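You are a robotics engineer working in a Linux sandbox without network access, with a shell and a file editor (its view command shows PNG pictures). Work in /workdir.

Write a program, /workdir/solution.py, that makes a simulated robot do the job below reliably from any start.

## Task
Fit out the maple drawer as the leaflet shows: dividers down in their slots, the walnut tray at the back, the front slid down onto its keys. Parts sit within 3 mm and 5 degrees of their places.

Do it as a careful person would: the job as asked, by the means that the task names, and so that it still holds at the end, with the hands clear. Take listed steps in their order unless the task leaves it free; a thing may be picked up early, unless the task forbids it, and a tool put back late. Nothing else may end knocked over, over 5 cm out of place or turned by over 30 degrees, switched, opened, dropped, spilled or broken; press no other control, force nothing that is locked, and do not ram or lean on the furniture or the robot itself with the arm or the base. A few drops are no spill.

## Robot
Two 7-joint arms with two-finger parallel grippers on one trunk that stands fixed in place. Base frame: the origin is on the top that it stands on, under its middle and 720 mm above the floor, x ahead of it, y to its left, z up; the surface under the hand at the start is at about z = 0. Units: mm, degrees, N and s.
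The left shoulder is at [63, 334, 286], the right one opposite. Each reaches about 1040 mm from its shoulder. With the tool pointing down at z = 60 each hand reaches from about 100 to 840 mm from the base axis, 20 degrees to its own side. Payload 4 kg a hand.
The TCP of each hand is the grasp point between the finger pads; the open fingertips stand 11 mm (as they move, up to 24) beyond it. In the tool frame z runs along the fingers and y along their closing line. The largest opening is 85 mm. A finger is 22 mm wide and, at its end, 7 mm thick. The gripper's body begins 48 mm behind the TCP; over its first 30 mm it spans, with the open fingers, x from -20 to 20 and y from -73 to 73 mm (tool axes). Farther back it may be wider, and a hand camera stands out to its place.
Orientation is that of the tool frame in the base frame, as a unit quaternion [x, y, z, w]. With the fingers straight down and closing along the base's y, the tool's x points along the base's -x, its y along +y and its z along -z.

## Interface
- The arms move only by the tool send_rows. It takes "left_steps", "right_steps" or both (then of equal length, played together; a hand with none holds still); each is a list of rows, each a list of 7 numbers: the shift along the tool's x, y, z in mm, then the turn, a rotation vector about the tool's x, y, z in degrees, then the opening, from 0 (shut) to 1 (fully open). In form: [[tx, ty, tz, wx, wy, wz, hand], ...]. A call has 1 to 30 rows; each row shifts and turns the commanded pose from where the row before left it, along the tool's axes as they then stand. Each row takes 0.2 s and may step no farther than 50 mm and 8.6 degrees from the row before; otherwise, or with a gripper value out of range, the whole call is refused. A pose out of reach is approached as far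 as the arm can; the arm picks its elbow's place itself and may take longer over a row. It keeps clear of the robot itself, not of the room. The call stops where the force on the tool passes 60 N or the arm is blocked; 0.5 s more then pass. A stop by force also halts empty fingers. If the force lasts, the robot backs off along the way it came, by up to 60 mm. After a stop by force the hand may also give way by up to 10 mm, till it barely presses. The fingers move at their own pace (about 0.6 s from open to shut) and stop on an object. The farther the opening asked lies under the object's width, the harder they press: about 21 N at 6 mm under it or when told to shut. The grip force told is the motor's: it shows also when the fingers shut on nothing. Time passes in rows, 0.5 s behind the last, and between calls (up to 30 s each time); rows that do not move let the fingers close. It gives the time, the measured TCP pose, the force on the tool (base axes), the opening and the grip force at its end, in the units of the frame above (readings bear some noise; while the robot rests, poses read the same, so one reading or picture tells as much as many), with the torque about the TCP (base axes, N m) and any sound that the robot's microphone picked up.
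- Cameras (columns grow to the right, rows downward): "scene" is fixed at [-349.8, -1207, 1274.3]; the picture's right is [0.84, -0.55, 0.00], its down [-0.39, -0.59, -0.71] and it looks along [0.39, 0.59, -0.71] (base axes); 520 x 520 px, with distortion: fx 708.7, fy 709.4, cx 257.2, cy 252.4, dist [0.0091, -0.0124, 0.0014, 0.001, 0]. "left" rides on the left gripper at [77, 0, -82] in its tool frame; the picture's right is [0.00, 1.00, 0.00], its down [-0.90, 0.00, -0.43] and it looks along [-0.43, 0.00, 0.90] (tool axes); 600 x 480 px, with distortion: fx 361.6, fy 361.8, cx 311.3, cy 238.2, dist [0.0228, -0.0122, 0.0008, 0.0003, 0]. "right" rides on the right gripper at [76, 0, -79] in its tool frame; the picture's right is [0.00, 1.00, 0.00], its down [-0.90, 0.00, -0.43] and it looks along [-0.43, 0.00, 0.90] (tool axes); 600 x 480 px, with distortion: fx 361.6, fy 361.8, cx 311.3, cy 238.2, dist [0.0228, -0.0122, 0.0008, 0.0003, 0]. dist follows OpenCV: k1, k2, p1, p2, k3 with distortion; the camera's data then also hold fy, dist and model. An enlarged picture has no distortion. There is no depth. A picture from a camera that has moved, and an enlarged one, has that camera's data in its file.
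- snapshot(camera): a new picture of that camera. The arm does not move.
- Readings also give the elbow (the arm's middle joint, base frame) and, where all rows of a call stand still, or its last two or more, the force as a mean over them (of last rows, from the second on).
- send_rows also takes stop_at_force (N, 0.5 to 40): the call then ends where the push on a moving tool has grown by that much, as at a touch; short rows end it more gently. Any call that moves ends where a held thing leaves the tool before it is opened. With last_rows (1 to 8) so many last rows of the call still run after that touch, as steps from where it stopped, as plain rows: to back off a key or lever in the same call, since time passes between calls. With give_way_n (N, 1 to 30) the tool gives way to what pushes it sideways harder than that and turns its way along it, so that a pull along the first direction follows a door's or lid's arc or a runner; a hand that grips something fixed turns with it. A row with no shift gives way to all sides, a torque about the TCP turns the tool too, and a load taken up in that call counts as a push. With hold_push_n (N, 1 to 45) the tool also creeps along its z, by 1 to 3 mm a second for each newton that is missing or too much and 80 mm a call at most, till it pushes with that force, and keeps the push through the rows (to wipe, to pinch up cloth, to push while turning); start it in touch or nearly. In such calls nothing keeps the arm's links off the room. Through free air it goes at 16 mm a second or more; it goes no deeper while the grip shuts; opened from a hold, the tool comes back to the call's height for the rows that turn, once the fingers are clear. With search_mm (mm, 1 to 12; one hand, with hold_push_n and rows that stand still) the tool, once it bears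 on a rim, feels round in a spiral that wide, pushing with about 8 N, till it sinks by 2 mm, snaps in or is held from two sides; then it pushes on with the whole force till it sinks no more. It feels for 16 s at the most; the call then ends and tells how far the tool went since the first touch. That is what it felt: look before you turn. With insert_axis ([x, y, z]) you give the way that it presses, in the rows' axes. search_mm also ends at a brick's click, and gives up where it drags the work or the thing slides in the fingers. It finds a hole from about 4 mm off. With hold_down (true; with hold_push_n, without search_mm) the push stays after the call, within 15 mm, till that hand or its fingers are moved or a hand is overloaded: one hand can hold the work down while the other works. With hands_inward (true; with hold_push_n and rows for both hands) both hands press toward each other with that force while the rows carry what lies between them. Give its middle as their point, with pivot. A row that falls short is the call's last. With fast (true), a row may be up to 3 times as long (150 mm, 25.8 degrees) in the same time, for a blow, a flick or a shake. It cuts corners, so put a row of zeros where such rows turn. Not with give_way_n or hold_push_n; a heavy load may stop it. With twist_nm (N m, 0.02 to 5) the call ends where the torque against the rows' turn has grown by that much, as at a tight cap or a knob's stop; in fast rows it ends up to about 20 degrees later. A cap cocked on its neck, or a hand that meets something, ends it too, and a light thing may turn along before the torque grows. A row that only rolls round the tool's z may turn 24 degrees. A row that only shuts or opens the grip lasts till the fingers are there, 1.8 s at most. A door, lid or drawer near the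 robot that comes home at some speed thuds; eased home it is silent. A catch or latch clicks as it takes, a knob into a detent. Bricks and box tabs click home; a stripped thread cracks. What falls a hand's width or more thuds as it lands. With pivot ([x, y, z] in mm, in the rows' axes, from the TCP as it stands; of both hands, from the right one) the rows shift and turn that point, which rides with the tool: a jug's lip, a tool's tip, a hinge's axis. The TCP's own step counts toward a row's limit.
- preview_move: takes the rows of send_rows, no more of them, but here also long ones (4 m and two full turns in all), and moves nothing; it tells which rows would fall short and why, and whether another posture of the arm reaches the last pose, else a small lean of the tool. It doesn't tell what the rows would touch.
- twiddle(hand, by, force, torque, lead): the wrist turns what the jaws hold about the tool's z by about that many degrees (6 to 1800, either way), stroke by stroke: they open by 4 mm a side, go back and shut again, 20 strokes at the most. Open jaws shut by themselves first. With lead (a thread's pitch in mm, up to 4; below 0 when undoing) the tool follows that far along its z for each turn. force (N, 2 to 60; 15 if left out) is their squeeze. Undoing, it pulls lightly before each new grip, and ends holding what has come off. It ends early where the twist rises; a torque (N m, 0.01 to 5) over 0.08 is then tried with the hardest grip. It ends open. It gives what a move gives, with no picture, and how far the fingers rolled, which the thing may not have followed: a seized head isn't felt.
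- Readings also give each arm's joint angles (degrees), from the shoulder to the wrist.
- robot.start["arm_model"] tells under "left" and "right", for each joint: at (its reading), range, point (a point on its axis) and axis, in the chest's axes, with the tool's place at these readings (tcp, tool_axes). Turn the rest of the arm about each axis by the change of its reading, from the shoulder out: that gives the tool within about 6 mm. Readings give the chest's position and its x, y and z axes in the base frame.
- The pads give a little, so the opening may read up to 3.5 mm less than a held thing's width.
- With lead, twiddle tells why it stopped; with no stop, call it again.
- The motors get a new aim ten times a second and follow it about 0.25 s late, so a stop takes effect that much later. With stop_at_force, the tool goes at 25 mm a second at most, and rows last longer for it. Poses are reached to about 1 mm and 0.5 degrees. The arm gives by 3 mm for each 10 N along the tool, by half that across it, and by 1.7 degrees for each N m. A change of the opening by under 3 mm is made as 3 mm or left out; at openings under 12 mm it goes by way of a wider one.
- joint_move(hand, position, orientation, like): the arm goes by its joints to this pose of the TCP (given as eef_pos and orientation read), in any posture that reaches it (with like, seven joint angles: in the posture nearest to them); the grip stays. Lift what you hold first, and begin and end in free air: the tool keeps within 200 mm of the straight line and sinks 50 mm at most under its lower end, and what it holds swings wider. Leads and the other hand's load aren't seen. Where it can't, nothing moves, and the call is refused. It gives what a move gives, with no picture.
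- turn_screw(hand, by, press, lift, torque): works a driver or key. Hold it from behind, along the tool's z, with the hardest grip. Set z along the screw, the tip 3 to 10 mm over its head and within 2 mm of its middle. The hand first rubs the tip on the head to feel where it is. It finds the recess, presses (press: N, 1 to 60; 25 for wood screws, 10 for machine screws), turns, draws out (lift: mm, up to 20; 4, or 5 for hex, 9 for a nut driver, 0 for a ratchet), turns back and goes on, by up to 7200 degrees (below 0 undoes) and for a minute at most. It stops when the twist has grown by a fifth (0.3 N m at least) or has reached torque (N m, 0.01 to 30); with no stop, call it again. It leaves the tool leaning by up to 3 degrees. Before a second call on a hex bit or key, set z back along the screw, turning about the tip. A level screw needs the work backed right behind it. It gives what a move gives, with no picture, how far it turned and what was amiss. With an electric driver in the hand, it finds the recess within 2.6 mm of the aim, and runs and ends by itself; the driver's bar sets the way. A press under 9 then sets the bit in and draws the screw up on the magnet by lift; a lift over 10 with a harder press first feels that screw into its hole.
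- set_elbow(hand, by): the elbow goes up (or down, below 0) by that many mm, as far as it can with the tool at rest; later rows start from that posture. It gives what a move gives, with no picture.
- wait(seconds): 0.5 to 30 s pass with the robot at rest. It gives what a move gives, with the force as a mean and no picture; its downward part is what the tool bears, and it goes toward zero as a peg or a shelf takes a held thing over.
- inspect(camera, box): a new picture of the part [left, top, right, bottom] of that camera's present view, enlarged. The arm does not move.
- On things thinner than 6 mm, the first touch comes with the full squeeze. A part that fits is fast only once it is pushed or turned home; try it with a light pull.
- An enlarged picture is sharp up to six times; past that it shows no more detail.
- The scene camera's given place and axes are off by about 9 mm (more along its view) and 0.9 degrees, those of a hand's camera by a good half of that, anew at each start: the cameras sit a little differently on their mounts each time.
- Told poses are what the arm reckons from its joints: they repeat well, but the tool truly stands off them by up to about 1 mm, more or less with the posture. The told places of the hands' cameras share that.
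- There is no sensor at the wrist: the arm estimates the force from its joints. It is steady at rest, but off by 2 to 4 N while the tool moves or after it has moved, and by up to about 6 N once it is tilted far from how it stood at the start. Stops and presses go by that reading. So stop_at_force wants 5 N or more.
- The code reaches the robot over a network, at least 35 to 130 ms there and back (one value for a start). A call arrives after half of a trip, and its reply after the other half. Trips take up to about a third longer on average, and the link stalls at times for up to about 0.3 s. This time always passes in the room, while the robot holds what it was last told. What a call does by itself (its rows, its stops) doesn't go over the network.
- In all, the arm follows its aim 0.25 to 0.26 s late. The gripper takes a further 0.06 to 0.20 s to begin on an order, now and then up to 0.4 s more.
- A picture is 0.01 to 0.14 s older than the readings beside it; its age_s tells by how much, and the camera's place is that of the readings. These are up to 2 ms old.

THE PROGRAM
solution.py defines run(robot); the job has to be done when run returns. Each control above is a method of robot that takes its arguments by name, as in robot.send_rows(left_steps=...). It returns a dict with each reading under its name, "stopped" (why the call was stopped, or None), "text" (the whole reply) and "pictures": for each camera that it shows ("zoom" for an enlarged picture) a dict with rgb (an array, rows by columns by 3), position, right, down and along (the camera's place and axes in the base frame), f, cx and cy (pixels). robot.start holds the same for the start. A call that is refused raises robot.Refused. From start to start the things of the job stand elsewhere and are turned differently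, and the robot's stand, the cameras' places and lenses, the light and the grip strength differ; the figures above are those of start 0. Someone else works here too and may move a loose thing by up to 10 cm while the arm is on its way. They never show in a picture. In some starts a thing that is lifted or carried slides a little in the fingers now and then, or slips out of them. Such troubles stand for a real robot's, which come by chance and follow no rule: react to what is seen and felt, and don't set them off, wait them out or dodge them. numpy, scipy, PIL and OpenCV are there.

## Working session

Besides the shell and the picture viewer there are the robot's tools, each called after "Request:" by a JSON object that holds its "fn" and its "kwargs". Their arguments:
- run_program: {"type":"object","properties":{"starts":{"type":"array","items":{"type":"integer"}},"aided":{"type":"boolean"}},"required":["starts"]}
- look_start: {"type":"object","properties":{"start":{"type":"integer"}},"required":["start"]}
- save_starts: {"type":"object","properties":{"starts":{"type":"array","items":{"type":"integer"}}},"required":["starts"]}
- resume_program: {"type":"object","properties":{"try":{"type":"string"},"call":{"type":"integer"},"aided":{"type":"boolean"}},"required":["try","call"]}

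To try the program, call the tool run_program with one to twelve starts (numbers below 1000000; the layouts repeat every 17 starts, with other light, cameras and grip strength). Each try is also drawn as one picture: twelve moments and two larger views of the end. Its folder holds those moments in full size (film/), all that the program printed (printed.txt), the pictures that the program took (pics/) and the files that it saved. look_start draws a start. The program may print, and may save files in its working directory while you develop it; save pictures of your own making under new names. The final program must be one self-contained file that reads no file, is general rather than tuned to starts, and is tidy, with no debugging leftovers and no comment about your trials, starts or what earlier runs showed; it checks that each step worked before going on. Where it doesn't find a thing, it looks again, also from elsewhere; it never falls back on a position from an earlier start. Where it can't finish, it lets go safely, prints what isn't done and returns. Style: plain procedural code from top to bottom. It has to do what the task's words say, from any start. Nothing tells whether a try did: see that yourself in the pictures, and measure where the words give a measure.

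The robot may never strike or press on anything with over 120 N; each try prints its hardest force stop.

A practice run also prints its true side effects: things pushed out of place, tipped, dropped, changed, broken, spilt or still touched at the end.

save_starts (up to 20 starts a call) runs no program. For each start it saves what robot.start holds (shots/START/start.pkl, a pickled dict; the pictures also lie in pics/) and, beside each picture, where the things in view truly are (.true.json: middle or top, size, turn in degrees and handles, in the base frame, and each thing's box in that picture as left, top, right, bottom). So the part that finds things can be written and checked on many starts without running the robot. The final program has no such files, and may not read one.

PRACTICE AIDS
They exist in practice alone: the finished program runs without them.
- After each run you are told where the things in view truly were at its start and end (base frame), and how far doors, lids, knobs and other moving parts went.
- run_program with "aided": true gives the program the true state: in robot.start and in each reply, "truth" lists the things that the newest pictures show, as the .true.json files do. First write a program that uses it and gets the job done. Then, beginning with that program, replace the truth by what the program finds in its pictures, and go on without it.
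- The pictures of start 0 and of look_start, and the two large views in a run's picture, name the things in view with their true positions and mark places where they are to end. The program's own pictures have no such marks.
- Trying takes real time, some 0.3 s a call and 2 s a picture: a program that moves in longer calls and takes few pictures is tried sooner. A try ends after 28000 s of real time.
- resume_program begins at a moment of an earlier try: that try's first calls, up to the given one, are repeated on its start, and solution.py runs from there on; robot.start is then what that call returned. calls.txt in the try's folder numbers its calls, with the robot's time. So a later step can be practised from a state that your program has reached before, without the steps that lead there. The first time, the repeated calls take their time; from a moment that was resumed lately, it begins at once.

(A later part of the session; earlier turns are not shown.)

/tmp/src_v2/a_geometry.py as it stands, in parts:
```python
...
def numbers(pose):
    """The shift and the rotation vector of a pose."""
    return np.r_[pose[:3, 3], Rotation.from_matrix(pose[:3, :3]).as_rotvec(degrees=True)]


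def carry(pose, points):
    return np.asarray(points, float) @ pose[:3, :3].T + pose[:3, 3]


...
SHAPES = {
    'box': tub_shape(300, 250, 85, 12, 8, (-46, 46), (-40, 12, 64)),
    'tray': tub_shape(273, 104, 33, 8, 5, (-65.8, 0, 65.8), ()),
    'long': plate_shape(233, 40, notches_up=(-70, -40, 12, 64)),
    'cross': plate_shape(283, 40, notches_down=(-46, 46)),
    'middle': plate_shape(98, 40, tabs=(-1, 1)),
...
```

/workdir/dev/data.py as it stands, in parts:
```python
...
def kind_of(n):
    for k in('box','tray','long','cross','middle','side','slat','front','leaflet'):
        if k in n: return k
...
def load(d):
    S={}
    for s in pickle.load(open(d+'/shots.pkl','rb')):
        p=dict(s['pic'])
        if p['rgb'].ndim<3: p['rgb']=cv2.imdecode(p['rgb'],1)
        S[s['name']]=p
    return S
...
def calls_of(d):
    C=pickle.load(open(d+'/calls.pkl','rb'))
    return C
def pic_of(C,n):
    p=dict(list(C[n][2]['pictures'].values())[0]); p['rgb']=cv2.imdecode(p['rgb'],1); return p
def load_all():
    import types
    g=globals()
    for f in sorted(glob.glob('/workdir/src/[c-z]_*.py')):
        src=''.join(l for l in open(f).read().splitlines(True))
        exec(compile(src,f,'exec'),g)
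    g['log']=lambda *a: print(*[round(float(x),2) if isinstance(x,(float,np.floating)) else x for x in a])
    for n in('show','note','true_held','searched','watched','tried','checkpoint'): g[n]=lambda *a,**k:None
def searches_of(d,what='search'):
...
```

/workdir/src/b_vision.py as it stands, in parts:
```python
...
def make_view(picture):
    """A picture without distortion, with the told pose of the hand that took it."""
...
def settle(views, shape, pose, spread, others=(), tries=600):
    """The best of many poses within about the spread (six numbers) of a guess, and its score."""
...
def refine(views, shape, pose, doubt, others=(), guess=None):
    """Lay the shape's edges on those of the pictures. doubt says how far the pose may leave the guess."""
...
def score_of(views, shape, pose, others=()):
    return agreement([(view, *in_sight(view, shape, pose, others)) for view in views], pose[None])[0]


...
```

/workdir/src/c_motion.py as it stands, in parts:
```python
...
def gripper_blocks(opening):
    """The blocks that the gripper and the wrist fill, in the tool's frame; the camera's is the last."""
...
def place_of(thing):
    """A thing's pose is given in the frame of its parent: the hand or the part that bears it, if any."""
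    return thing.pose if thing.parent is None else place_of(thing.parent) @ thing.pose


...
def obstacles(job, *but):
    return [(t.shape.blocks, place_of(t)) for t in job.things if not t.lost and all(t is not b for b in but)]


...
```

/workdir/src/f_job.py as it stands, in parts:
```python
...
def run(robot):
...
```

View /tmp/m.jpg

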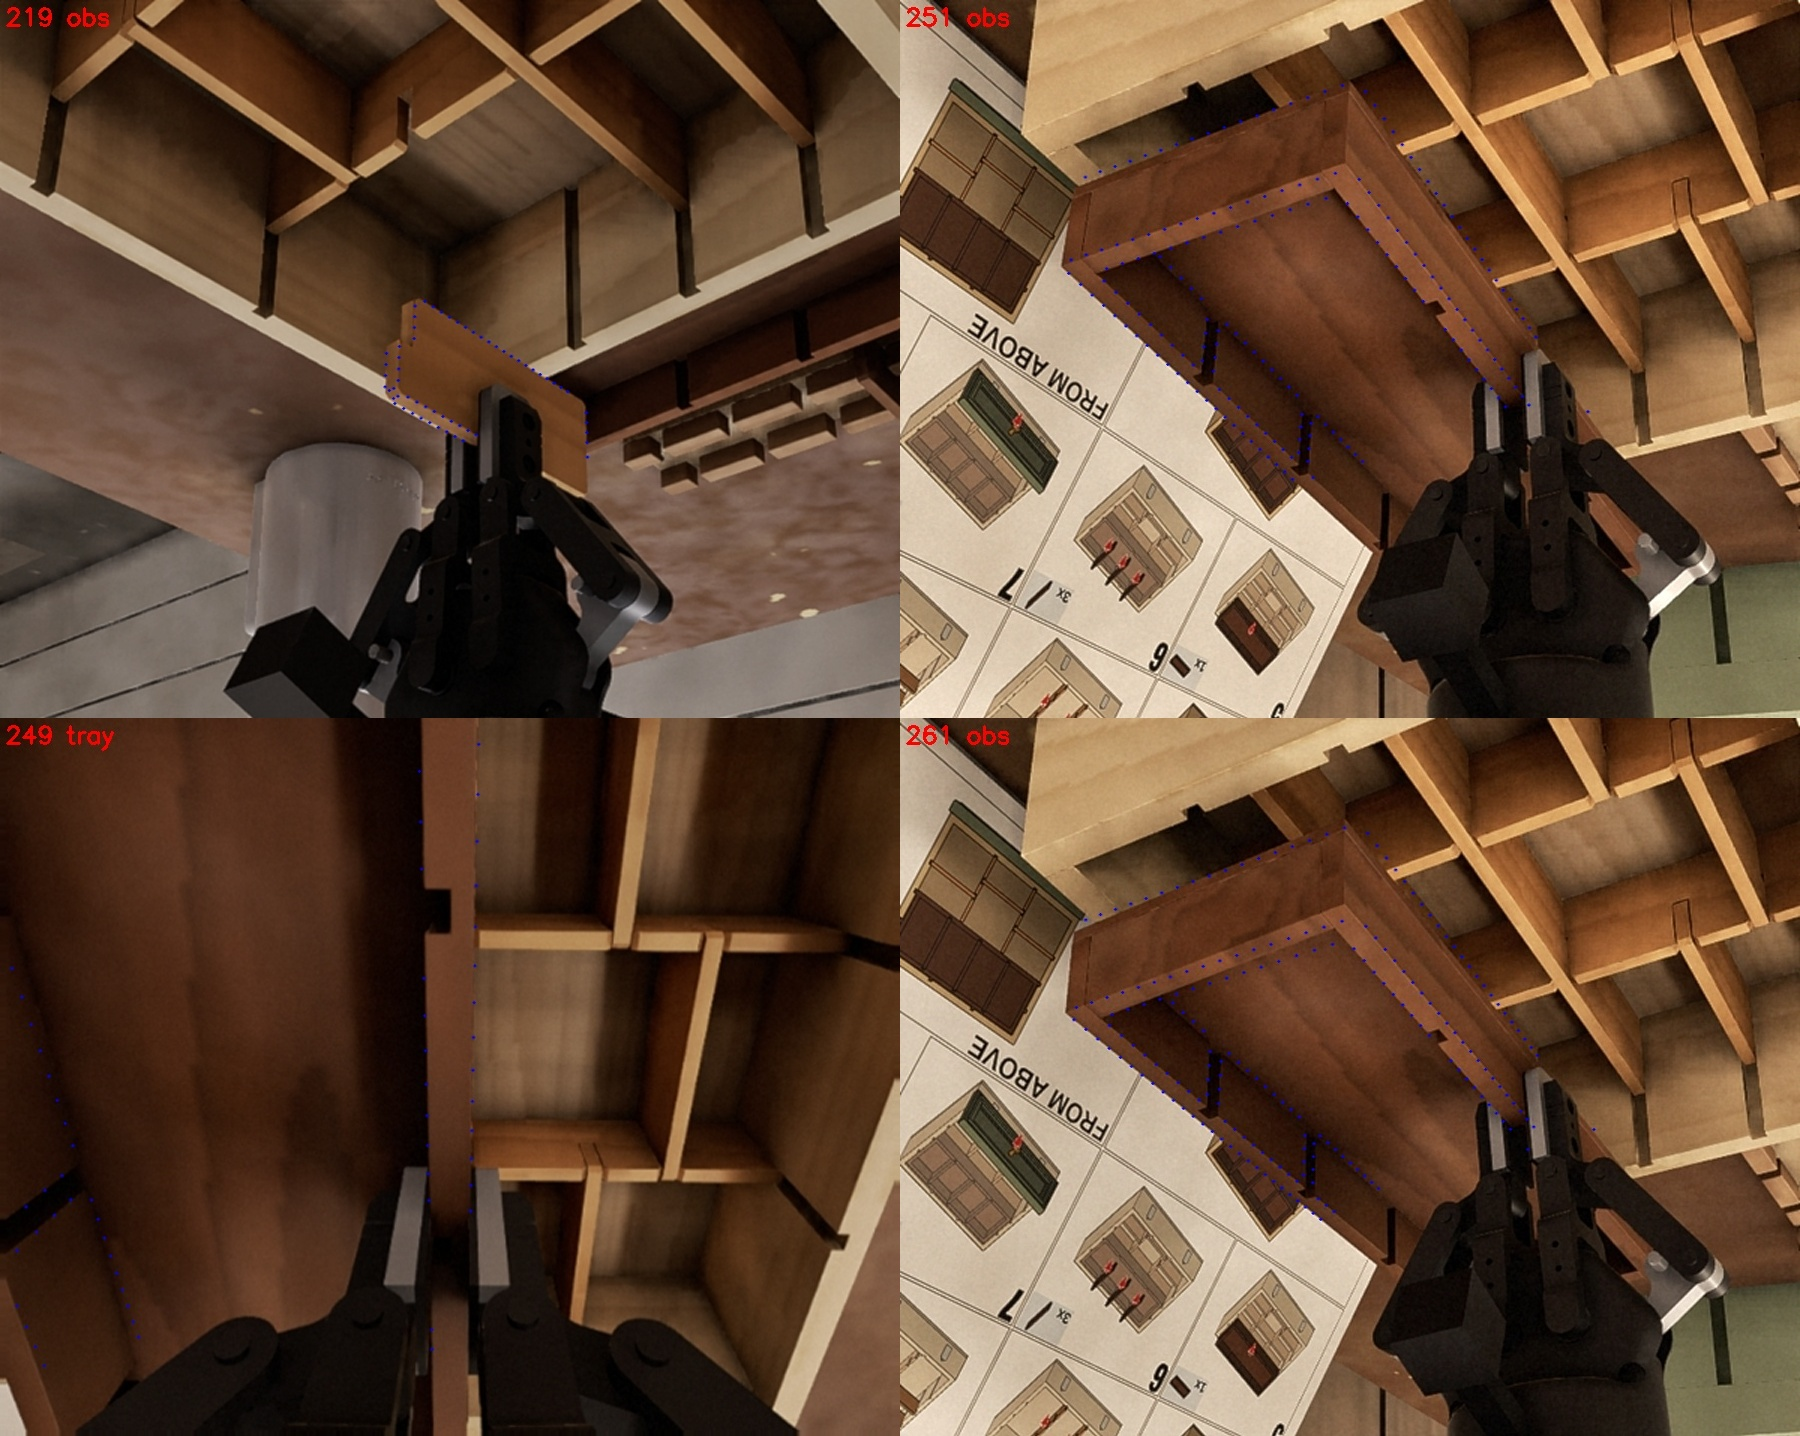

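```bash
cd /workdir; cat > dev/mkwatch.py <<'E'
exec(open('dev/data.py').read()); load_all()
out=[]
for d in sys.argv[2:]:
    C=calls_of(d)
    idx={c[2].get('n'):i for i,c in enumerate(C) if isinstance(c[2],dict)}
    for w in searches_of(d,'watch'):
        job=w.job; hand=next(h for h in job.hands if h.name==w.spot); i=idx[w.views[0].n]
        j=max(k for k in range(i) if C[k][0]=='snapshot' and C[k][1]['camera']==hand.name)
        v=make_view(pic_of(C,j)); v.n=C[j][2]['n']; v.told=v.eye; v.eye=v.eye@hand.mount
        v.blockers=[(gripper_blocks(w.score)[:-1],v.hand)]
        w.own=v; w.all=C[i][2].get('truth',[])+C[j][2].get('truth',[])
        out.append(w)
pickle.dump(out,open(sys.argv[1],'wb')); print(len(out))
E
python3 dev/mkwatch.py /tmp/W2.pkl runs/018_* runs/017_*
cat > /tmp/t25.py <<'E'
exec(open('dev/data.py').read()); load_all()
W=pickle.load(open('/tmp/W2.pkl','rb'))
def mid(kind,P):
    b=SHAPES[kind].blocks.reshape(-1,3); return carry(P,(b.min(0)+b.max(0))/2)
def err(w,P,B):
    pk='tray' if w.kind=='slat' else 'box'
    tb=[t for t in w.all if kind_of(t['name'])==pk]
    if not tb or not w.truth: return np.full(3,np.nan)
    c=carry(B,[0,-3,-42.5]) if pk=='box' else mid(pk,B)
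    return ((np.array(w.truth[0]['centre'])-tb[0]['centre'])-(mid(w.kind,P)-c))@P[:3,:3]
last=None;R=[]
for k,w in enumerate(W):
    v=w.views[0]; job=w.job; hand=next(h for h in job.hands if h.name==w.spot); thing=next(t for t in job.things if t.parent is hand)
    key=(w.run,sum(t.seated for t in job.things))
    if key==last: continue
    last=key
    parent=next(t for t in job.things if t.kind==('tray' if thing.kind=='slat' else 'box'))
    place=place_of(thing); guess, others = place_of(parent), obstacles(job, parent)
    seen, clear = settle([v], parent.shape, guess, (3, 3, 3, 0, 0, 0.3), others, 1500)
    v.eye = guess @ inv(refine([v], parent.shape, seen, (2, 2, 2, 0.05, 0.05, 0.2), others, guess)) @ v.eye
    others = obstacles(job, thing)
    spread = np.array([5, 0, 12, 8 * (thing.kind == 'tray'), 14, 0])
    res=[err(w,place,guess)]; sc=[]
    for views,dy in(([v],[0,.2,0,0,0,.05]),([v,w.own],[0,.5,0,0,0,.3])):
        pose, score = max((settle(views, thing.shape, place, spread * share, others, 2000) for share in (0.15, 0.4, 1)),key=lambda entry: entry[1])
        pose = refine(views, thing.shape, pose, spread / 4 + dy, others)
        res.append(err(w,pose,guess)); sc.append(score_of(views,thing.shape,pose,others))
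    sight=(place[:3,3]-v.eye[:3,3])@place[:3,:3]
    R.append(res)
    print(k,w.run[5:],w.kind,hand.name[0],'obl',round(np.degrees(np.arctan(abs(sight[0]/sight[1])))),*[r.round(1) for r in res],np.round(sc,2),numbers(inv(place)@pose)[[0,2,3,4]].round(1),w.truth and w.truth[0]['tilt'])
print(np.nanmean(np.abs(R),0))
E
python3 /tmp/t25.py
```

```text
165
0 018_start10 long l obl 2 [-1.4  0.7 -0.4] [-0.9  0.5  0. ] [-0.9  0.7 -0.1] [0.54 0.57] [-0.5 -0.3 -0.   0.2] 0
1 018_start10 long r obl 2 [ 0.2 -0.4 -0.3] [-0.3 -0.3 -0.2] [-0.3 -0.4 -0.3] [0.53 0.54] [ 0.6  0.  -0.   0.1] 0
2 018_start10 cross l obl 57 [-0.5  0.7 -0.7] [ 0.1  0.6 -1.5] [-0.2  0.6 -1.4] [0.56 0.59] [-0.1  0.8 -0.   0.5] 0
3 018_start10 cross l obl 57 [-0.1  0.9 -0. ] [-0.4  0.8 -0.9] [-0.1  0.4 -0.3] [0.48 0.56] [-0.   0.3 -0.  -0.1] 0
4 018_start10 middle r obl 48 [-0.7 -0.4 -0.8] [-1.2 -0.5 -0.7] [-1.1 -0.6 -0.6] [0.46 0.52] [ 0.3 -0.3 -0.  -0.1] 0
5 018_start10 side r obl 59 [-0.9  0.1 -0.5] [-1.1  0.1 -0.5] [-1.1  0.1 -0.4] [0.57 0.61] [ 0.2 -0.   0.  -0.1] 0
6 018_start10 side r obl 48 [ 0.9  0.3 -0.2] [ 0.   0.4 -0.2] [ 0.2  0.4 -0.2] [0.46 0.53] [ 0.5  0.1  0.  -0.4] 0
21 018_start11 long l obl 47 [-0.2 -0.2 -5.9] [-0.2 -0.3 -1.2] [ 0.1 -0.5 -1. ] [0.51 0.55] [-0.1 -4.9 -0.   0.4] 0
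22 018_start11 long l obl 67 [-0.6 -0.1 -0.5] [ 0.5 -0.2 -0.4] [ 0.3 -0.1 -0.5] [0.57 0.59] [-0.9 -0.1  0.   0.2] 0
23 018_start11 cross r obl 3 [ 2.1  0.4 -0.9] [ 0.1  0.4 -0.7] [ 0.1  0.4 -0.7] [0.58 0.6 ] [ 2.  -0.2  0.  -0. ] 0
24 018_start11 cross r obl 3 [ 1.7 -0.1 -1.3] [-0.8 -0.1 -1.1] [-0.8 -0.1 -1.1] [0.62 0.62] [ 2.5 -0.2  0.  -0. ] 0
25 018_start11 middle r obl 3 [ 0.4 -0.4 -2.4] [ 0.7 -0.4 -0.2] [ 0.6 -0.4 -0.2] [0.52 0.52] [-0.2 -2.3  0.   0. ] 0
26 018_start11 side r obl 3 [-0.3  0.4 -5.9] [-0.3  0.4 -0.9] [-0.3  0.2 -1. ] [0.51 0.54] [-0.1 -4.9 -0.  -0.1] 0
27 018_start11 side r obl 3 [0.6 0.2 0.3] [-0.2  0.1 -0.2] [ 0.1  0.2 -0.3] [0.54 0.58] [0.5 0.5 0.  0. ] 1
28 018_start11 tray r obl 3 [-0.8 -0.7 -0.5] [ 0.4 -0.6 -0.9] [ 0.4 -0.9 -1. ] [0.58 0.55] [-1.3  0.5  0.5 -0.1] 1
29 018_start11 slat r obl 47 [ 0.1  0.5 -1. ] [-0.6  0.5 -0.6] [-0.4  0.5 -0.6] [0.53 0.46] [ 0.4 -0.4  0.  -0.1] 0
30 018_start11 slat r obl 47 [ 0.4 -0.1 -2.2] [-0.2 -0.  -0.2] [-0.1 -0.1 -0.3] [0.59 0.53] [ 0.4 -1.9  0.  -0.4] 0
31 018_start11 slat r obl 43 [ 0.1  1.3 -1.4] [ 0.3  1.3 -2. ] [ 0.1  1.  -1.8] [0.49 0.4 ] [0.  0.4 0.  0.2] 0
32 018_start11 front l obl 3 [-1.9 -1.7 -0.5] [ 0.7 -1.  -0.9] [ 0.3 -1.8 -1.3] [0.66 0.56] [-2.3  0.8 -0.  -0. ] 0
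33 018_start12 long l obl 1 [-0.9 -0.8 -0.9] [-0.7 -0.9 -0.8] [-0.6 -0.8 -0.9] [0.46 0.49] [-0.2  0.  -0.   0.4] 1
34 018_start12 long r obl 1 [-0.8 -0.2 -0.8] [ 0.1 -0.1 -0.2] [ 0.1 -0.2 -0.2] [0.52 0.54] [-0.9 -0.6 -0.  -0.2] 0
35 018_start12 cross r obl 59 [ 1.8  0.8 -2.6] [-0.8  0.6 -0.7] [-0.5  0.8 -1. ] [0.59 0.6 ] [ 2.3 -1.6  0.  -0.1] 0
36 018_start12 cross l obl 61 [-0.4 -1.  -0.3] [ 0.3 -1.  -0.5] [ 0.3 -1.  -0.5] [0.62 0.63] [-0.7  0.2 -0.   0.1] 0
37 018_start12 middle l obl 59 [-0.6 -0.  -1.1] [ 1.6  0.  -0.3] [ 1.7  0.  -0.3] [0.5  0.51] [-2.3 -0.8  0.   0.1] 0
41 018_start12 side l obl 60 [ 0.   0.4 -0.1] [ 0.5  0.3 -1.2] [ 0.4  0.3 -1.2] [0.48 0.52] [-0.3  1.1 -0.   0.3] 0
42 018_start12 side r obl 59 [-0.9  0.6  0.4] [-0.9  0.7 -0.7] [-0.8  0.7 -0.7] [0.47 0.54] [-0.1  1.1  0.   0.2] 1
43 018_start12 tray l obl 60 [ 2.7  1.2 -1.3] [-0.6  1.2 -2. ] [-1.1  1.4 -1.9] [0.55 0.51] [ 5.   0.5 -0.7  3.8] 4
44 018_start12 slat r obl 1 [-0.6  0.6 -0.6] [-0.8  0.6 -0.7] [-0.9  0.7 -0.7] [0.53 0.57] [ 0.3  0.1 -0.   0.2] 0
45 018_start12 slat r obl 1 [-0.5 -0.2 -0.2] [-0.5 -0.2 -0.7] [-0.6 -0.1 -0.8] [0.48 0.53] [ 0.1  0.6 -0.   0.2] 0
46 018_start12 slat r obl 0 [0.4 0.6 0. ] [-0.   0.6 -0.4] [-0.   0.7 -0.5] [0.49 0.52] [ 0.4  0.5 -0.  -0.2] 0
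47 018_start12 front l obl 59 [ 1.5 -0.2 -1. ] [ 1.9 -0.3 -0.8] [ 1.9 -0.2 -0.7] [0.69 0.64] [-0.6 -0.3 -0.  -0.1] 0
48 018_start13 long l obl 50 [-0.5  0.9 -1. ] [ 0.3  0.7 -1.2] [ 0.3  0.8 -1.3] [0.57 0.56] [-0.6  0.3 -0.   0.5] 0
49 018_start13 long l obl 50 [-0.2  0.7 -0.3] [ 0.4  0.6 -0.4] [ 0.3  0.7 -0.5] [0.59 0.58] [-0.5  0.2  0.   0.1] 0
50 018_start13 cross r obl 1 [-1.1 -0.9  0.2] [ 0.  -1.   0.1] [ 0.1 -0.9  0.1] [0.54 0.55] [-1.2  0.1 -0.   0.1] 1
51 018_start13 cross r obl 0 [-0.8 -0.4  0.1] [-0.  -0.4 -0.9] [ 0.  -0.4 -1. ] [0.56 0.59] [-0.8  1.1 -0.   0.1] 0
52 018_start13 middle r obl 0 [ 0.2  0.5 -0.7] [ 0.1  0.6 -1.1] [ 0.1  0.6 -1.1] [0.57 0.61] [ 0.1  0.4 -0.  -0. ] 0
53 018_start13 side r obl 0 [ 0.3  0.5 -0.4] [ 0.5  0.4 -0.8] [ 0.5  0.5 -0.8] [0.57 0.57] [-0.4  0.4  0.  -0.5] 1
54 018_start13 side r obl 0 [ 0.7 -0.6 -0.4] [ 0.  -0.6 -0.2] [ 0.  -0.6 -0.2] [0.52 0.57] [ 0.7 -0.2 -0.  -0.1] 0
55 018_start13 tray r obl 0 [-0.4 -1.   0.5] [-0.9 -1.1 -0. ] [-0.9 -0.9 -0. ] [0.54 0.58] [ 0.5  0.5 -0.4 -0. ] 1
56 018_start13 slat r obl 40 [ 0.8 -0.4 -1.2] [ 0.5 -0.4 -1. ] [ 0.5 -0.3 -1. ] [0.63 0.54] [ 0.3 -0.3  0.  -0.1] 0
57 018_start13 slat r obl 50 [ 0.3  0.7 -1.2] [-0.1  0.7 -1.4] [-0.1  0.7 -1.4] [0.6  0.54] [ 0.2  0.2  0.  -0.5] 0
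58 018_start13 slat r obl 70 [ 1.1  0.2 -1.3] [ 0.4  0.3 -1.1] [ 0.4  0.2 -1.2] [0.52 0.47] [ 0.5 -0.1 -0.  -0.6] 0
59 018_start13 front l obl 0 [ 0.1 -1.8 -2.6] [-0.7 -1.3 -1.9] [-0.8 -1.7 -2.1] [0.73 0.63] [ 0.8 -0.5  0.  -0.1] 0
60 018_start14 long l obl 59 [-0.9  0.  -0.7] [-0.8  0.2 -1.1] [-1.   0.2 -1.2] [0.66 0.63] [0.2 0.5 0.  0.1] 0
61 018_start14 long l obl 59 [-0.5  0.9 -0.4] [0.3 1.  0.1] [ 0.2  0.9 -0.1] [0.72 0.68] [-0.6 -0.3 -0.   0.1] 0
62 018_start14 cross l obl 1 [-0.2  0.3 -3.3] [ 0.2  0.3 -0.4] [ 0.2  0.2 -0.3] [0.67 0.65] [-0.4 -2.9 -0.   0.1] 0
63 018_start14 cross l obl 1 [-0.8 -0.5 -0.4] [-0.6 -0.6 -0.4] [-0.6 -0.6 -0.4] [0.64 0.63] [-0.2  0.   0.   0.1] 0
64 018_start14 middle l obl 1 [-2.8  0.3 -0.6] [-0.7  0.3 -0.8] [-0.6  0.2 -0.8] [0.48 0.54] [-2.1  0.2 -0.   0.1] 0
65 018_start14 side l obl 2 [-0.9  0.1 -2.5] [-0.8  0.1 -0.7] [-0.7  0.1 -0.7] [0.54 0.58] [ 0.  -1.9  0.   0.6] 1
66 018_start14 side r obl 19 [ 1.  -0.  -4.7] [-0. -0.  0.] [-0.  0. -0.] [0.54 0.57] [ 1.1 -4.6 -0.   0.1] 0
67 018_start14 tray r obl 1 [-0.3  0.4  0.2] [-0.4  0.  -0. ] [-0.5  0.4 -0.2] [0.52 0.55] [ 0.2  0.4 -0.3  0.1] 0
68 018_start14 slat r obl 41 [-0.2  0.4 -0.7] [-0.5  0.4 -1.2] [-0.6  0.4 -1.2] [0.62 0.57] [ 0.2  0.5  0.  -0.6] 0
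69 018_start14 slat r obl 41 [-0.7  0.  -0.6] [-0.2  0.1 -1.3] [-0.3  0.1 -1.3] [0.61 0.49] [-0.4  0.7  0.  -0.1] 0
70 018_start14 slat r obl 50 [-0.4 -0.6 -0.5] [-0.8 -0.6 -1.4] [-1.  -0.7 -1.5] [0.55 0.49] [ 0.4  1.   0.  -0.7] 0
71 018_start14 front l obl 1 [-2.  -0.1 -1.8] [ 0.4 -0.  -0.8] [ 0.4 -0.1 -0.8] [0.74 0.67] [-3.3 -1.   0.  -1. ] 1
73 018_start15 long l obl 3 [-1.5  0.3 -0.1] [-1.2  0.1 -0.2] [-1.1  0.3 -0.3] [0.55 0.58] [-0.3  0.2 -0.   0.2] 0
74 018_start15 long r obl 3 [ 1.1 -0.3 -0.5] [ 0.2 -0.2 -0.5] [ 0.2 -0.3 -0.5] [0.52 0.53] [ 0.8  0.1 -0.  -0.2] 0
75 018_start15 cross r obl 58 [ 3.9  0.5 -0.5] [0.3 0.4 0. ] [ 0.5  0.5 -0.1] [0.59 0.57] [ 3.4 -0.4  0.   0. ] 0
76 018_start15 cross l obl 63 [ 0.3  0.2 -0.8] [ 1.1 -0.  -0.1] [ 0.9  0.1 -0.3] [0.62 0.64] [-0.5 -0.5 -0.   0.2] 0
77 018_start15 middle l obl 57 [1.  0.4 0. ] [ 1.7  0.5 -0. ] [ 1.6  0.4 -0. ] [0.59 0.6 ] [-0.6  0.1 -0.  -0.1] 0
78 018_start15 side l obl 53 [-0.3  1.1 -0.1] [-0.2  1.1 -0.7] [-0.2  1.1 -0.7] [0.43 0.48] [-0.   0.6 -0.   0. ] 0
79 018_start15 side r obl 57 [-0.7 -0.5 -0.2] [-0.4 -0.5 -0.6] [-0.4 -0.5 -0.6] [0.45 0.51] [-0.2  0.4  0.   0.4] 0
80 018_start15 tray l obl 64 [-0.7  2.2 -1.5] [-5.4  2.8 -4. ] [-5.2  3.  -4. ] [0.42 0.37] [ 5.9  2.1 -1.8  3.8] 4
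99 017_start0 long l obl 48 [-0.4  0.1 -6. ] [-0.3 -0.2 -0.6] [-0.4 -0.1 -0.6] [0.55 0.56] [ 0.1 -5.3 -0.   0.3] 0
100 017_start0 long l obl 69 [ 0.3 -0.9 -1.6] [ 1.4 -1.  -0.6] [ 1.1 -0.9 -0.7] [0.58 0.6 ] [-0.8 -1.  -0.   0.2] 0
101 017_start0 cross r obl 2 [-0.5  1.  -3. ] [-0.4  0.9 -1. ] [-0.4  1.  -1.1] [0.61 0.63] [-0.  -1.9 -0.   0.2] 0
102 017_start0 cross r obl 2 [-1.   0.3 -0.7] [-0.5  0.3 -0.8] [-0.5  0.2 -0.7] [0.67 0.66] [-0.5 -0.  -0.  -0. ] 1
103 017_start0 middle r obl 2 [-0.8 -0.6 -0.1] [-1.1 -0.6 -0.7] [-1.1 -0.6 -0.8] [0.65 0.62] [ 0.3  0.6 -0.   0.1] 0
104 017_start0 side r obl 2 [0.4 0.2 0.4] [ 0.1  0.2 -0.5] [ 0.   0.2 -0.4] [0.57 0.61] [ 0.3  0.8  0.  -0.1] 0
105 017_start0 side r obl 2 [-0.1  0.5 -0. ] [-0.2  0.5 -0.4] [ 0.1  0.5 -0.4] [0.59 0.61] [-0.2  0.4 -0.   0.2] 0
106 017_start0 tray r obl 2 [-0.7  0.4 -0.5] [ 0.9  0.6 -0.7] [ 0.8  0.6 -0.7] [0.62 0.62] [-1.5  0.1  0.5 -0.1] 1
107 017_start0 slat r obl 58 [ 0.1 -0.1 -1.3] [ 0.6 -0.1 -1.5] [ 0.5 -0.1 -1.5] [0.6  0.55] [-0.4  0.1  0.  -0.2] 0
108 017_start0 slat r obl 41 [-0.8  0.3 -0.2] [-0.8  0.2 -0.9] [-0.7  0.2 -0.9] [0.56 0.54] [-0.1  0.7 -0.  -0.2] 0
109 017_start0 slat r obl 31 [-0.5  0.1 -0.4] [-0.5  0.  -1. ] [-0.5 -0.  -1. ] [0.58 0.56] [-0.1  0.6 -0.  -0.2] 0
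110 017_start0 front l obl 2 [-0.1 -1.7 -1.6] [ 0.6 -1.1 -1.3] [ 0.6 -1.3 -1.4] [0.69 0.62] [-0.6 -0.2  0.   0. ] 1
111 017_start7 long l obl 44 [ 0.1 -0.5 -0.5] [-0.9 -0.5 -1.4] [-1.  -0.5 -1.4] [0.54 0.55] [ 1.   0.9  0.  -0. ] 0
112 017_start7 long l obl 44 [ 0.9 -0.7 -0.2] [ 0.3 -0.7 -0.8] [ 0.3 -0.7 -0.9] [0.56 0.56] [ 0.6  0.7 -0.  -0.1] 0
122 017_start7 cross l obl 6 [-0.4  0.9  0.2] [ 0.2  0.8 -0.5] [ 0.2  0.9 -0.5] [0.58 0.58] [-0.5  0.7  0.   0.1] 0
123 017_start7 cross r obl 4 [ 0.1  0.3 -0.8] [-0.8  0.3 -0.9] [-0.7  0.3 -0.9] [0.61 0.61] [ 0.7  0.2  0.  -0.2] 0
125 017_start7 middle r obl 6 [-0.9 -0.5 -0.5] [-1.4 -0.5 -1.2] [-1.4 -0.4 -1.2] [0.6  0.61] [ 0.4  0.7 -0.  -0.2] 0
126 017_start7 side r obl 4 [-0.3 -0.3 -0.4] [-0.3 -0.3 -0.8] [-0.3 -0.3 -0.7] [0.58 0.56] [-0.1  0.3 -0.  -0.4] 0
128 017_start7 side r obl 6 [-0.  -0.4 -0.6] [ 0.3 -0.4 -0.8] [ 0.1 -0.4 -0.8] [0.51 0.56] [-0.1  0.2 -0.   0. ] 0
129 017_start7 tray l obl 4 [-0.8 -1.3 -0.7] [ 0.3 -0.9 -0.7] [ 0.1 -1.3 -1. ] [0.5  0.51] [-0.8  0.2 -0.2  0.3] 1
130 017_start7 slat r obl 35 [ 0.3  0.3 -0.9] [ 1.1  0.3 -0.3] [ 0.9  0.1 -0.2] [0.59 0.54] [-0.5 -0.6 -0.   0.3] 0
131 017_start7 slat r obl 45 [-0.3 -0.1 -0.6] [-1.4 -0.1 -0.5] [-1.1  0.1 -0.4] [0.57 0.53] [ 0.8 -0.3  0.  -0. ] 0
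132 017_start7 slat r obl 55 [ 0.6 -0.1 -0.1] [ 0.1 -0.1 -1.6] [ 0.4 -0.2 -2. ] [0.61 0.4 ] [ 0.   1.8  0.  -0.4] 0
133 017_start7 front l obl 5 [-1.2 -0.8 -2.5] [ 0.1 -0.5 -1.5] [ 0.  -0.8 -1.7] [0.65 0.58] [-1.3 -0.7  0.  -0.1] 0
134 017_start8 long l obl 4 [-0.2 -0.1 -2.2] [ 0.4 -0.3 -1.5] [ 0.4 -0.2 -1.6] [0.51 0.53] [-0.7 -0.7  0.  -0.2] 0
135 017_start8 long r obl 5 [-0.7  0.4 -5.2] [-0.1  0.4 -0.5] [-0.   0.5 -0.5] [0.56 0.58] [-0.6 -4.7  0.   0.1] 0
138 017_start8 cross l obl 56 [-0.4 -0.3 -2. ] [ 1.2 -0.5 -1.2] [ 1.1 -0.4 -1.3] [0.64 0.61] [-1.4 -0.7  0.   0.2] 1
139 017_start8 cross l obl 56 [-2.3  0.8 -1.8] [-1.2  0.7 -1.7] [-1.4  0.7 -1.7] [0.55 0.55] [-0.9 -0.1 -0.   0.2] 1
141 017_start8 middle r obl 45 [ 0.6 -1.1  0.2] [ 1.1 -1.1 -0.5] [ 1.  -1.1 -0.5] [0.69 0.65] [-0.4  0.6 -0.  -0.2] 0
142 017_start8 side r obl 56 [-0.2 -1.1 -4.1] [ 0.5 -1.2  0.2] [ 0.5 -0.9 -0. ] [0.63 0.64] [-0.9 -4.  -0.  -0.6] 1
143 017_start8 side r obl 46 [  0.6   0.7 -12.5] [0.2 0.7 0.3] [0.4 0.4 0. ] [0.7  0.62] [  0.1 -12.5  -0.   -0.3] 0
144 017_start8 tray r obl 65 [-0.  -0.   0.1] [-0.7  0.1 -0.7] [-0.3 -0.1 -0.8] [0.57 0.55] [0.3 0.8 0.7 0.1] 0
145 017_start8 slat r obl 5 [-0.7 -0.2  0.3] [-0.  -0.2 -0.2] [-0.1 -0.2 -0.3] [0.57 0.61] [-0.6  0.6 -0.  -0.1] 0
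146 017_start8 slat r obl 5 [-0.6  0.4  0.9] [ 0.7  0.4 -0.8] [ 0.7  0.4 -0.7] [0.53 0.54] [-1.3  1.7 -0.   0.1] 0
147 017_start8 slat l obl 4 [ 3.4  0.3 -2.1] [-0.1  0.4 -1. ] [ 0.2  0.4 -0.9] [0.6 0.6] [ 3.9 -1.2 -0.   2.7] 176
148 017_start8 front l obl 64 [-0.2 -2.5 -1.7] [-2.9 -2.1 -3.5] [-4.9 -2.9 -4.3] [0.6  0.55] [4.8 2.6 0.  0.2] 0
153 017_start9 long l obl 50 [-0.7 -0.2 -1.1] [-0.9 -0.4 -0.7] [-0.8 -0.2 -0.9] [0.68 0.66] [-0.  -0.2  0.  -0.2] 0
154 017_start9 long r obl 60 [-0.2 -0.4 -1.7] [ 1.3 -0.2 -0.1] [ 1.1 -0.3 -0.1] [0.56 0.57] [-1.2 -1.6  0.   0.3] 0
155 017_start9 cross l obl 0 [-0.6  0.1 -0.8] [-0.3  0.   0. ] [-0.3  0.1 -0. ] [0.63 0.63] [-0.3 -0.8  0.  -0. ] 0
156 017_start9 cross l obl 0 [-0.4  0.2 -0.5] [-0.1  0.  -0.3] [-0.1  0.1 -0.4] [0.66 0.65] [-0.3 -0.1  0.  -0. ] 0
157 017_start9 middle l obl 0 [-0.5 -1.  -0.6] [-0.2 -1.   0.2] [-0.3 -1.   0.2] [0.63 0.63] [-0.2 -0.8  0.  -0.1] 0
158 017_start9 side l obl 0 [ 0.  -0.6  2.3] [ 0.9 -0.6 -0.1] [ 0.9 -0.3 -0.3] [0.5  0.54] [-1.8  2.5 -0.  -2.5] 3
159 017_start9 side r obl 1 [-0.3  0.7 -0.5] [-0.2  0.7 -0.7] [-0.4  0.7 -0.7] [0.57 0.59] [0.1 0.2 0.  0.2] 0
160 017_start9 tray l obl 0 [-0.4 -1.8 -2.2] [-0.  -1.9 -0.6] [-0.  -1.9 -0.5] [0.65 0.61] [-0.4 -1.7  0.  -0. ] 0
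161 017_start9 slat r obl 60 [-0.1 -0.5 -0.7] [ 0.8 -0.4 -1.1] [ 0.4 -0.6 -1.3] [0.51 0.51] [-0.5  0.6  0.   0.1] 0
162 017_start9 slat r obl 60 [-0.7  0.9 -0.4] [-1.3  0.9 -0.7] [-1.   0.9 -0.8] [0.53 0.58] [ 0.1  0.4  0.  -0.9] 0
163 017_start9 slat r obl 50 [-0.7 -0.2 -0.4] [-0.9 -0.2 -0.4] [-0.9 -0.2 -0.4] [0.56 0.6 ] [ 0.1  0.   0.  -0.6] 0
164 017_start9 front l obl 1 [-1.2 -1.7 -2.4] [-1.9 -1.7  7.9] [-1.7 -1.6  0.1] [0.43 0.43] [ 0.6 -2.4 -0.   0. ] 0
[[0.71 0.57 1.22]
 [0.64 0.54 0.84]
 [0.62 0.56 0.79]]
```

```bash
cd /workdir; awk '/^\[363\] =====/{f=1} f' runs/018_start14/log.txt | cut -c1-140; for s in 11 12 13; do awk '/===== front/{f=1} f' runs/018_start$s/log.txt | grep -E "pushed|refit front|refit box" | tail -3; done;  awk '/^\[152\] =====/{f=1} f' runs/018_start14/log.txt | head -28| cut -c1-160
```

```text
[363] ===== front
[363] grip front left fit -30/-29 w 22 [-0. -3. 30.  0. -0.  0.] room 4.5 turn 23
[365] travel right [ 200. -570.  290.] 87 True [-26.5, 31.6, 71.3, 96.7, -24.8, 105.8, 10.8]
[366] unwind [-70.4, 19.0, 2.5, 95.2, -11.1, 96.0, -18.4] [-72.  19.   0.  95. -11.  96. -19.] [-0.64  1.02 -1.29 -0.11  0.14  0.19] None
[368] travel left [389. 548. 214.] -122 True [-12.7, 18.7, 28.4, 104.4, -11.0, 60.1, -12.1]
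[369] refit front 0.43 [-0.17  0.19 -0.2   0.01 -0.   -0.  ]
[372] closed 22.4 27.2 [-0.29 -0.23 -0.1  -0.14  0.1   0.03] [-2.3, 0.3, 1.5]
[374] travel left [210. 174. 209.] -171 True [32.0, -4.8, -12.3, 131.0, -1.2, 53.7, -52.4]
[375] TRUE [-1.6  0.8 -0.6] tilt 1
[375] refit front 0.4 [-0.    0.18 -0.    0.   -0.    0.32]
[376] travel right [ 275. -192.  444.] 100 True [-45.2, -7.5, -25.3, 102.2, -40.0, 105.7, -63.3]
[377] SLIDE 0.68 0.74 [-3.31 -0.05 -0.98  0.   -0.99 -0.01] [0.74 0.62]
[380] TRUE [1.4 0.  0.6] tilt 0
[380] refit front 0.4 [ 0.    0.23 -0.   -0.   -0.   -0.21]
[382] LOWERED 1 [ 1.13  0.52 13.43  0.37  0.06 -0.14] [2.1, -1.1, -4.0]
[387] STOP stopped in row 12 (left hand): the force on the tool changed by as much as  []
[387] pushed [-1.29  0.43 -0.6   0.04  0.26  0.22] [-0.4, -1.3, 1.6]
[392] refit box 0.65 [ 3.05  1.14  0.6  -0.17 -0.04  0.06]
[392] refit front 0.58 [-0.46 -0.85  1.83 -0.13  0.45  0.05]
[392] grip front left fit -22/-13 w 22 [-0. -3. 22.  0. -0.  0.] room 1.4 turn 58
[393] travel right [ 200. -570.  290.] 87 True [-70.1, 19.1, 2.7, 95.3, -11.2, 95.9, -18.1]
[394] travel left [208. 167. 221.] -171 True [27.9, -5.1, -18.0, 128.7, -1.4, 56.5, -54.0]
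[395] refit front 0.52 [-0.11 -0.17 -0.16  0.01  0.    0.02]
[398] closed 22.8 26.8 [ 0.77  0.16 -0.16 -0.25 -0.04  0.23] [0.0, 2.6, -0.9]
[400] travel left [208. 173. 218.] -171 True [26.0, -5.8, -17.8, 129.8, -2.3, 55.7, -50.9]
[401] TRUE [-0.6  0.9 -1.8] tilt 0
[401] refit front 0.39 [ 0.    0.5  -0.    0.   -0.    0.73]
[402] travel right [ 272. -194.  444.] 100 True [-45.3, -8.1, -24.6, 102.3, -39.9, 106.2, -62.5]
[403] SLIDE 0.66 0.76 [-0.79 -0.08 -1.6   0.   -0.61 -0.03] [0.76 0.63]
[406] TRUE [ 0.1 -0.  -1. ] tilt 0
[406] refit front 0.39 [-0.    0.02 -0.    0.   -0.   -0.5 ]
[408] LOWERED 1 [ 0.5   0.25 14.13  0.28  0.06  0.37] [-0.8, -1.3, -3.3]
[413] pushed [-0.68  0.61  0.44 -0.12  0.19 -0.17] [-0.6, 0.0, 14.7]
[418] refit box 0.69 [ 1.3   0.72 -0.14  0.07 -0.05  0.24]
[418] refit front 0.57 [ 0.14 -1.19  0.05 -0.03  0.06  0.05]
[419] travel left [400. 570. 290.] -108 True [-32.5, 37.5, 25.2, 67.1, -24.3, 109.2, -16.6]
[420] travel right [ 200. -570.  290.] 87 True [-69.5, 19.3, 3.2, 95.1, -11.1, 96.2, -17.8]
[420] END 1257 s real
[367] pushed [ 0.01  0.06 -0.31 -0.23  0.12 -0.03] [-2.8, 1.6, 11.6]
[372] refit box 0.64 [ 1.71  0.77  0.39 -0.1   0.01  0.06]
[372] refit front 0.58 [-0.03 -0.57  0.05 -0.48 -0.08 -0.03]
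[407] pushed [ 0.56 -0.77 -1.34 -0.1  -0.36 -0.26] [-0.6, 4.3, 1.0]
[412] refit box 0.67 [-0.36  1.61  0.21 -0.19  0.08  0.37]
[412] refit front 0.55 [ 1.1  -1.02  1.2  -0.15 -0.15  0.  ]
[357] pushed [ 0.16  0.13 -0.14 -0.09 -0.18 -0.19] [-2.1, 3.4, 15.1]
[362] refit box 0.58 [-1.05  2.27  0.56  0.14  0.06  0.14]
[362] refit front 0.48 [ 0.27 -0.37  1.3  -0.48 -0.31  0.02]
[152] ===== middle
[152] grip middle left fit -16/-15 w 6.0 [ -0.   0.  16.  -0.  -0. 180.] room 4.5 turn 19
[153] travel right [ 200. -570.  290.] 87 True [-66.2, 19.1, 7.8, 95.5, -12.3, 96.1, -16.1]
[154] travel left [ 283. -315.  164.] 90 True [65.5, 62.6, -22.4, 31.7, 19.9, 87.9, 12.9]
[155] refit middle 0.74 [ 0.26 -1.88  0.02 -0.1   0.    0.11]
[158] closed 6.0 25.9 [ 0.08 -0.09 -0.79 -0.15  0.15 -0.01] [-1.8, -1.4, 1.2]
[160] STOP stopped in row 5 (left hand): the held thing left the tool; the commanded p []
[160] travel left [219. 103. 159.] -171 False [64.1, 57.7, -21.5, 39.5, 17.8, 84.6, 7.8]
[160] DROPPED middle [ 279.04 -296.28  177.36]
[163] travel left [400. 570. 290.] -108 True [-33.0, 37.4, 24.2, 67.4, -23.6, 108.9, -16.9]
[164] travel right [ 282. -315.  275.] 99 True [-36.1, -11.2, -31.5, 120.6, -6.4, 68.8, -73.6]
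[166] travel right [ 298. -293.  275.] -171 True [-19.5, -6.8, -24.2, 118.4, -3.0, 68.0, 5.3]
[168] travel right [ 394. -279.  245.] -171 True [-9.6, 29.2, -27.9, 88.9, 9.2, 90.0, -11.5]
[170] travel right [ 276. -277.  275.] -81 True [-21.8, -10.6, -28.3, 120.4, -5.4, 68.9, 94.6]
[171] refit tray 0.6 [-0.07 -0.12  0.17 -0.02 -0.02  0.1 ]
[171] SEARCH middle 0.65 [ 362.94 -407.31    3.34  -88.53   19.36  -19.19]
[171] LIES [355.0, -426.0, 3.0] 156.0 tilt 90 found [ 355. -425.    3.] tilt 90 OK
[173] travel right [ 349. -444.  275.] 72 True [-41.6, 3.6, -21.1, 109.1, 1.7, 67.6, -88.0]
[175] travel right [ 373. -431.  275.] 162 True [-47.4, 6.9, -32.3, 106.5, 4.0, 67.6, -4.4]
[177] travel right [ 466. -462.  245.] 162 True [-32.8, 40.8, -29.0, 69.1, 13.6, 99.0, -13.0]
[179] travel right [ 361. -407.  275.] -108 True [-67.7, 7.3, -57.9, 108.4, 6.5, 67.7, 79.6]
[180] unwind [-25.1, 3.1, -10.8, 109.4, 0.5, 67.5, 86.1] [-14.   3.   0. 110.   0.  67.  86.] [ 0.2   0.42 -0.84 -0.08  0.11 -0.03] None
[182] refit tray 0.62 [ 0.   -0.3  -0.21 -0.07  0.03 -0.05]
[182] SEARCH middle 0.75 [ 363.32 -407.71    3.22  -88.04   18.98  -19.14]
[182] LIES [355.0, -426.0, 3.0] 156.0 tilt 90 found [ 355. -426.    3.] tilt 90 OK
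[182] grip middle right UNFIT 42/46 w 40.0 [-32.   2.  20.  -0. 127. 127.] room 2.3 turn 4
[183] travel right [ 384. -440.  134.] 156 True [-17.9, 19.3, 2.1, 120.3, -1.8, 40.7, -2.8]
[184] refit middle 0.72 [ 0.04  0.21 -0.27  0.    0.09  0.  ]
```

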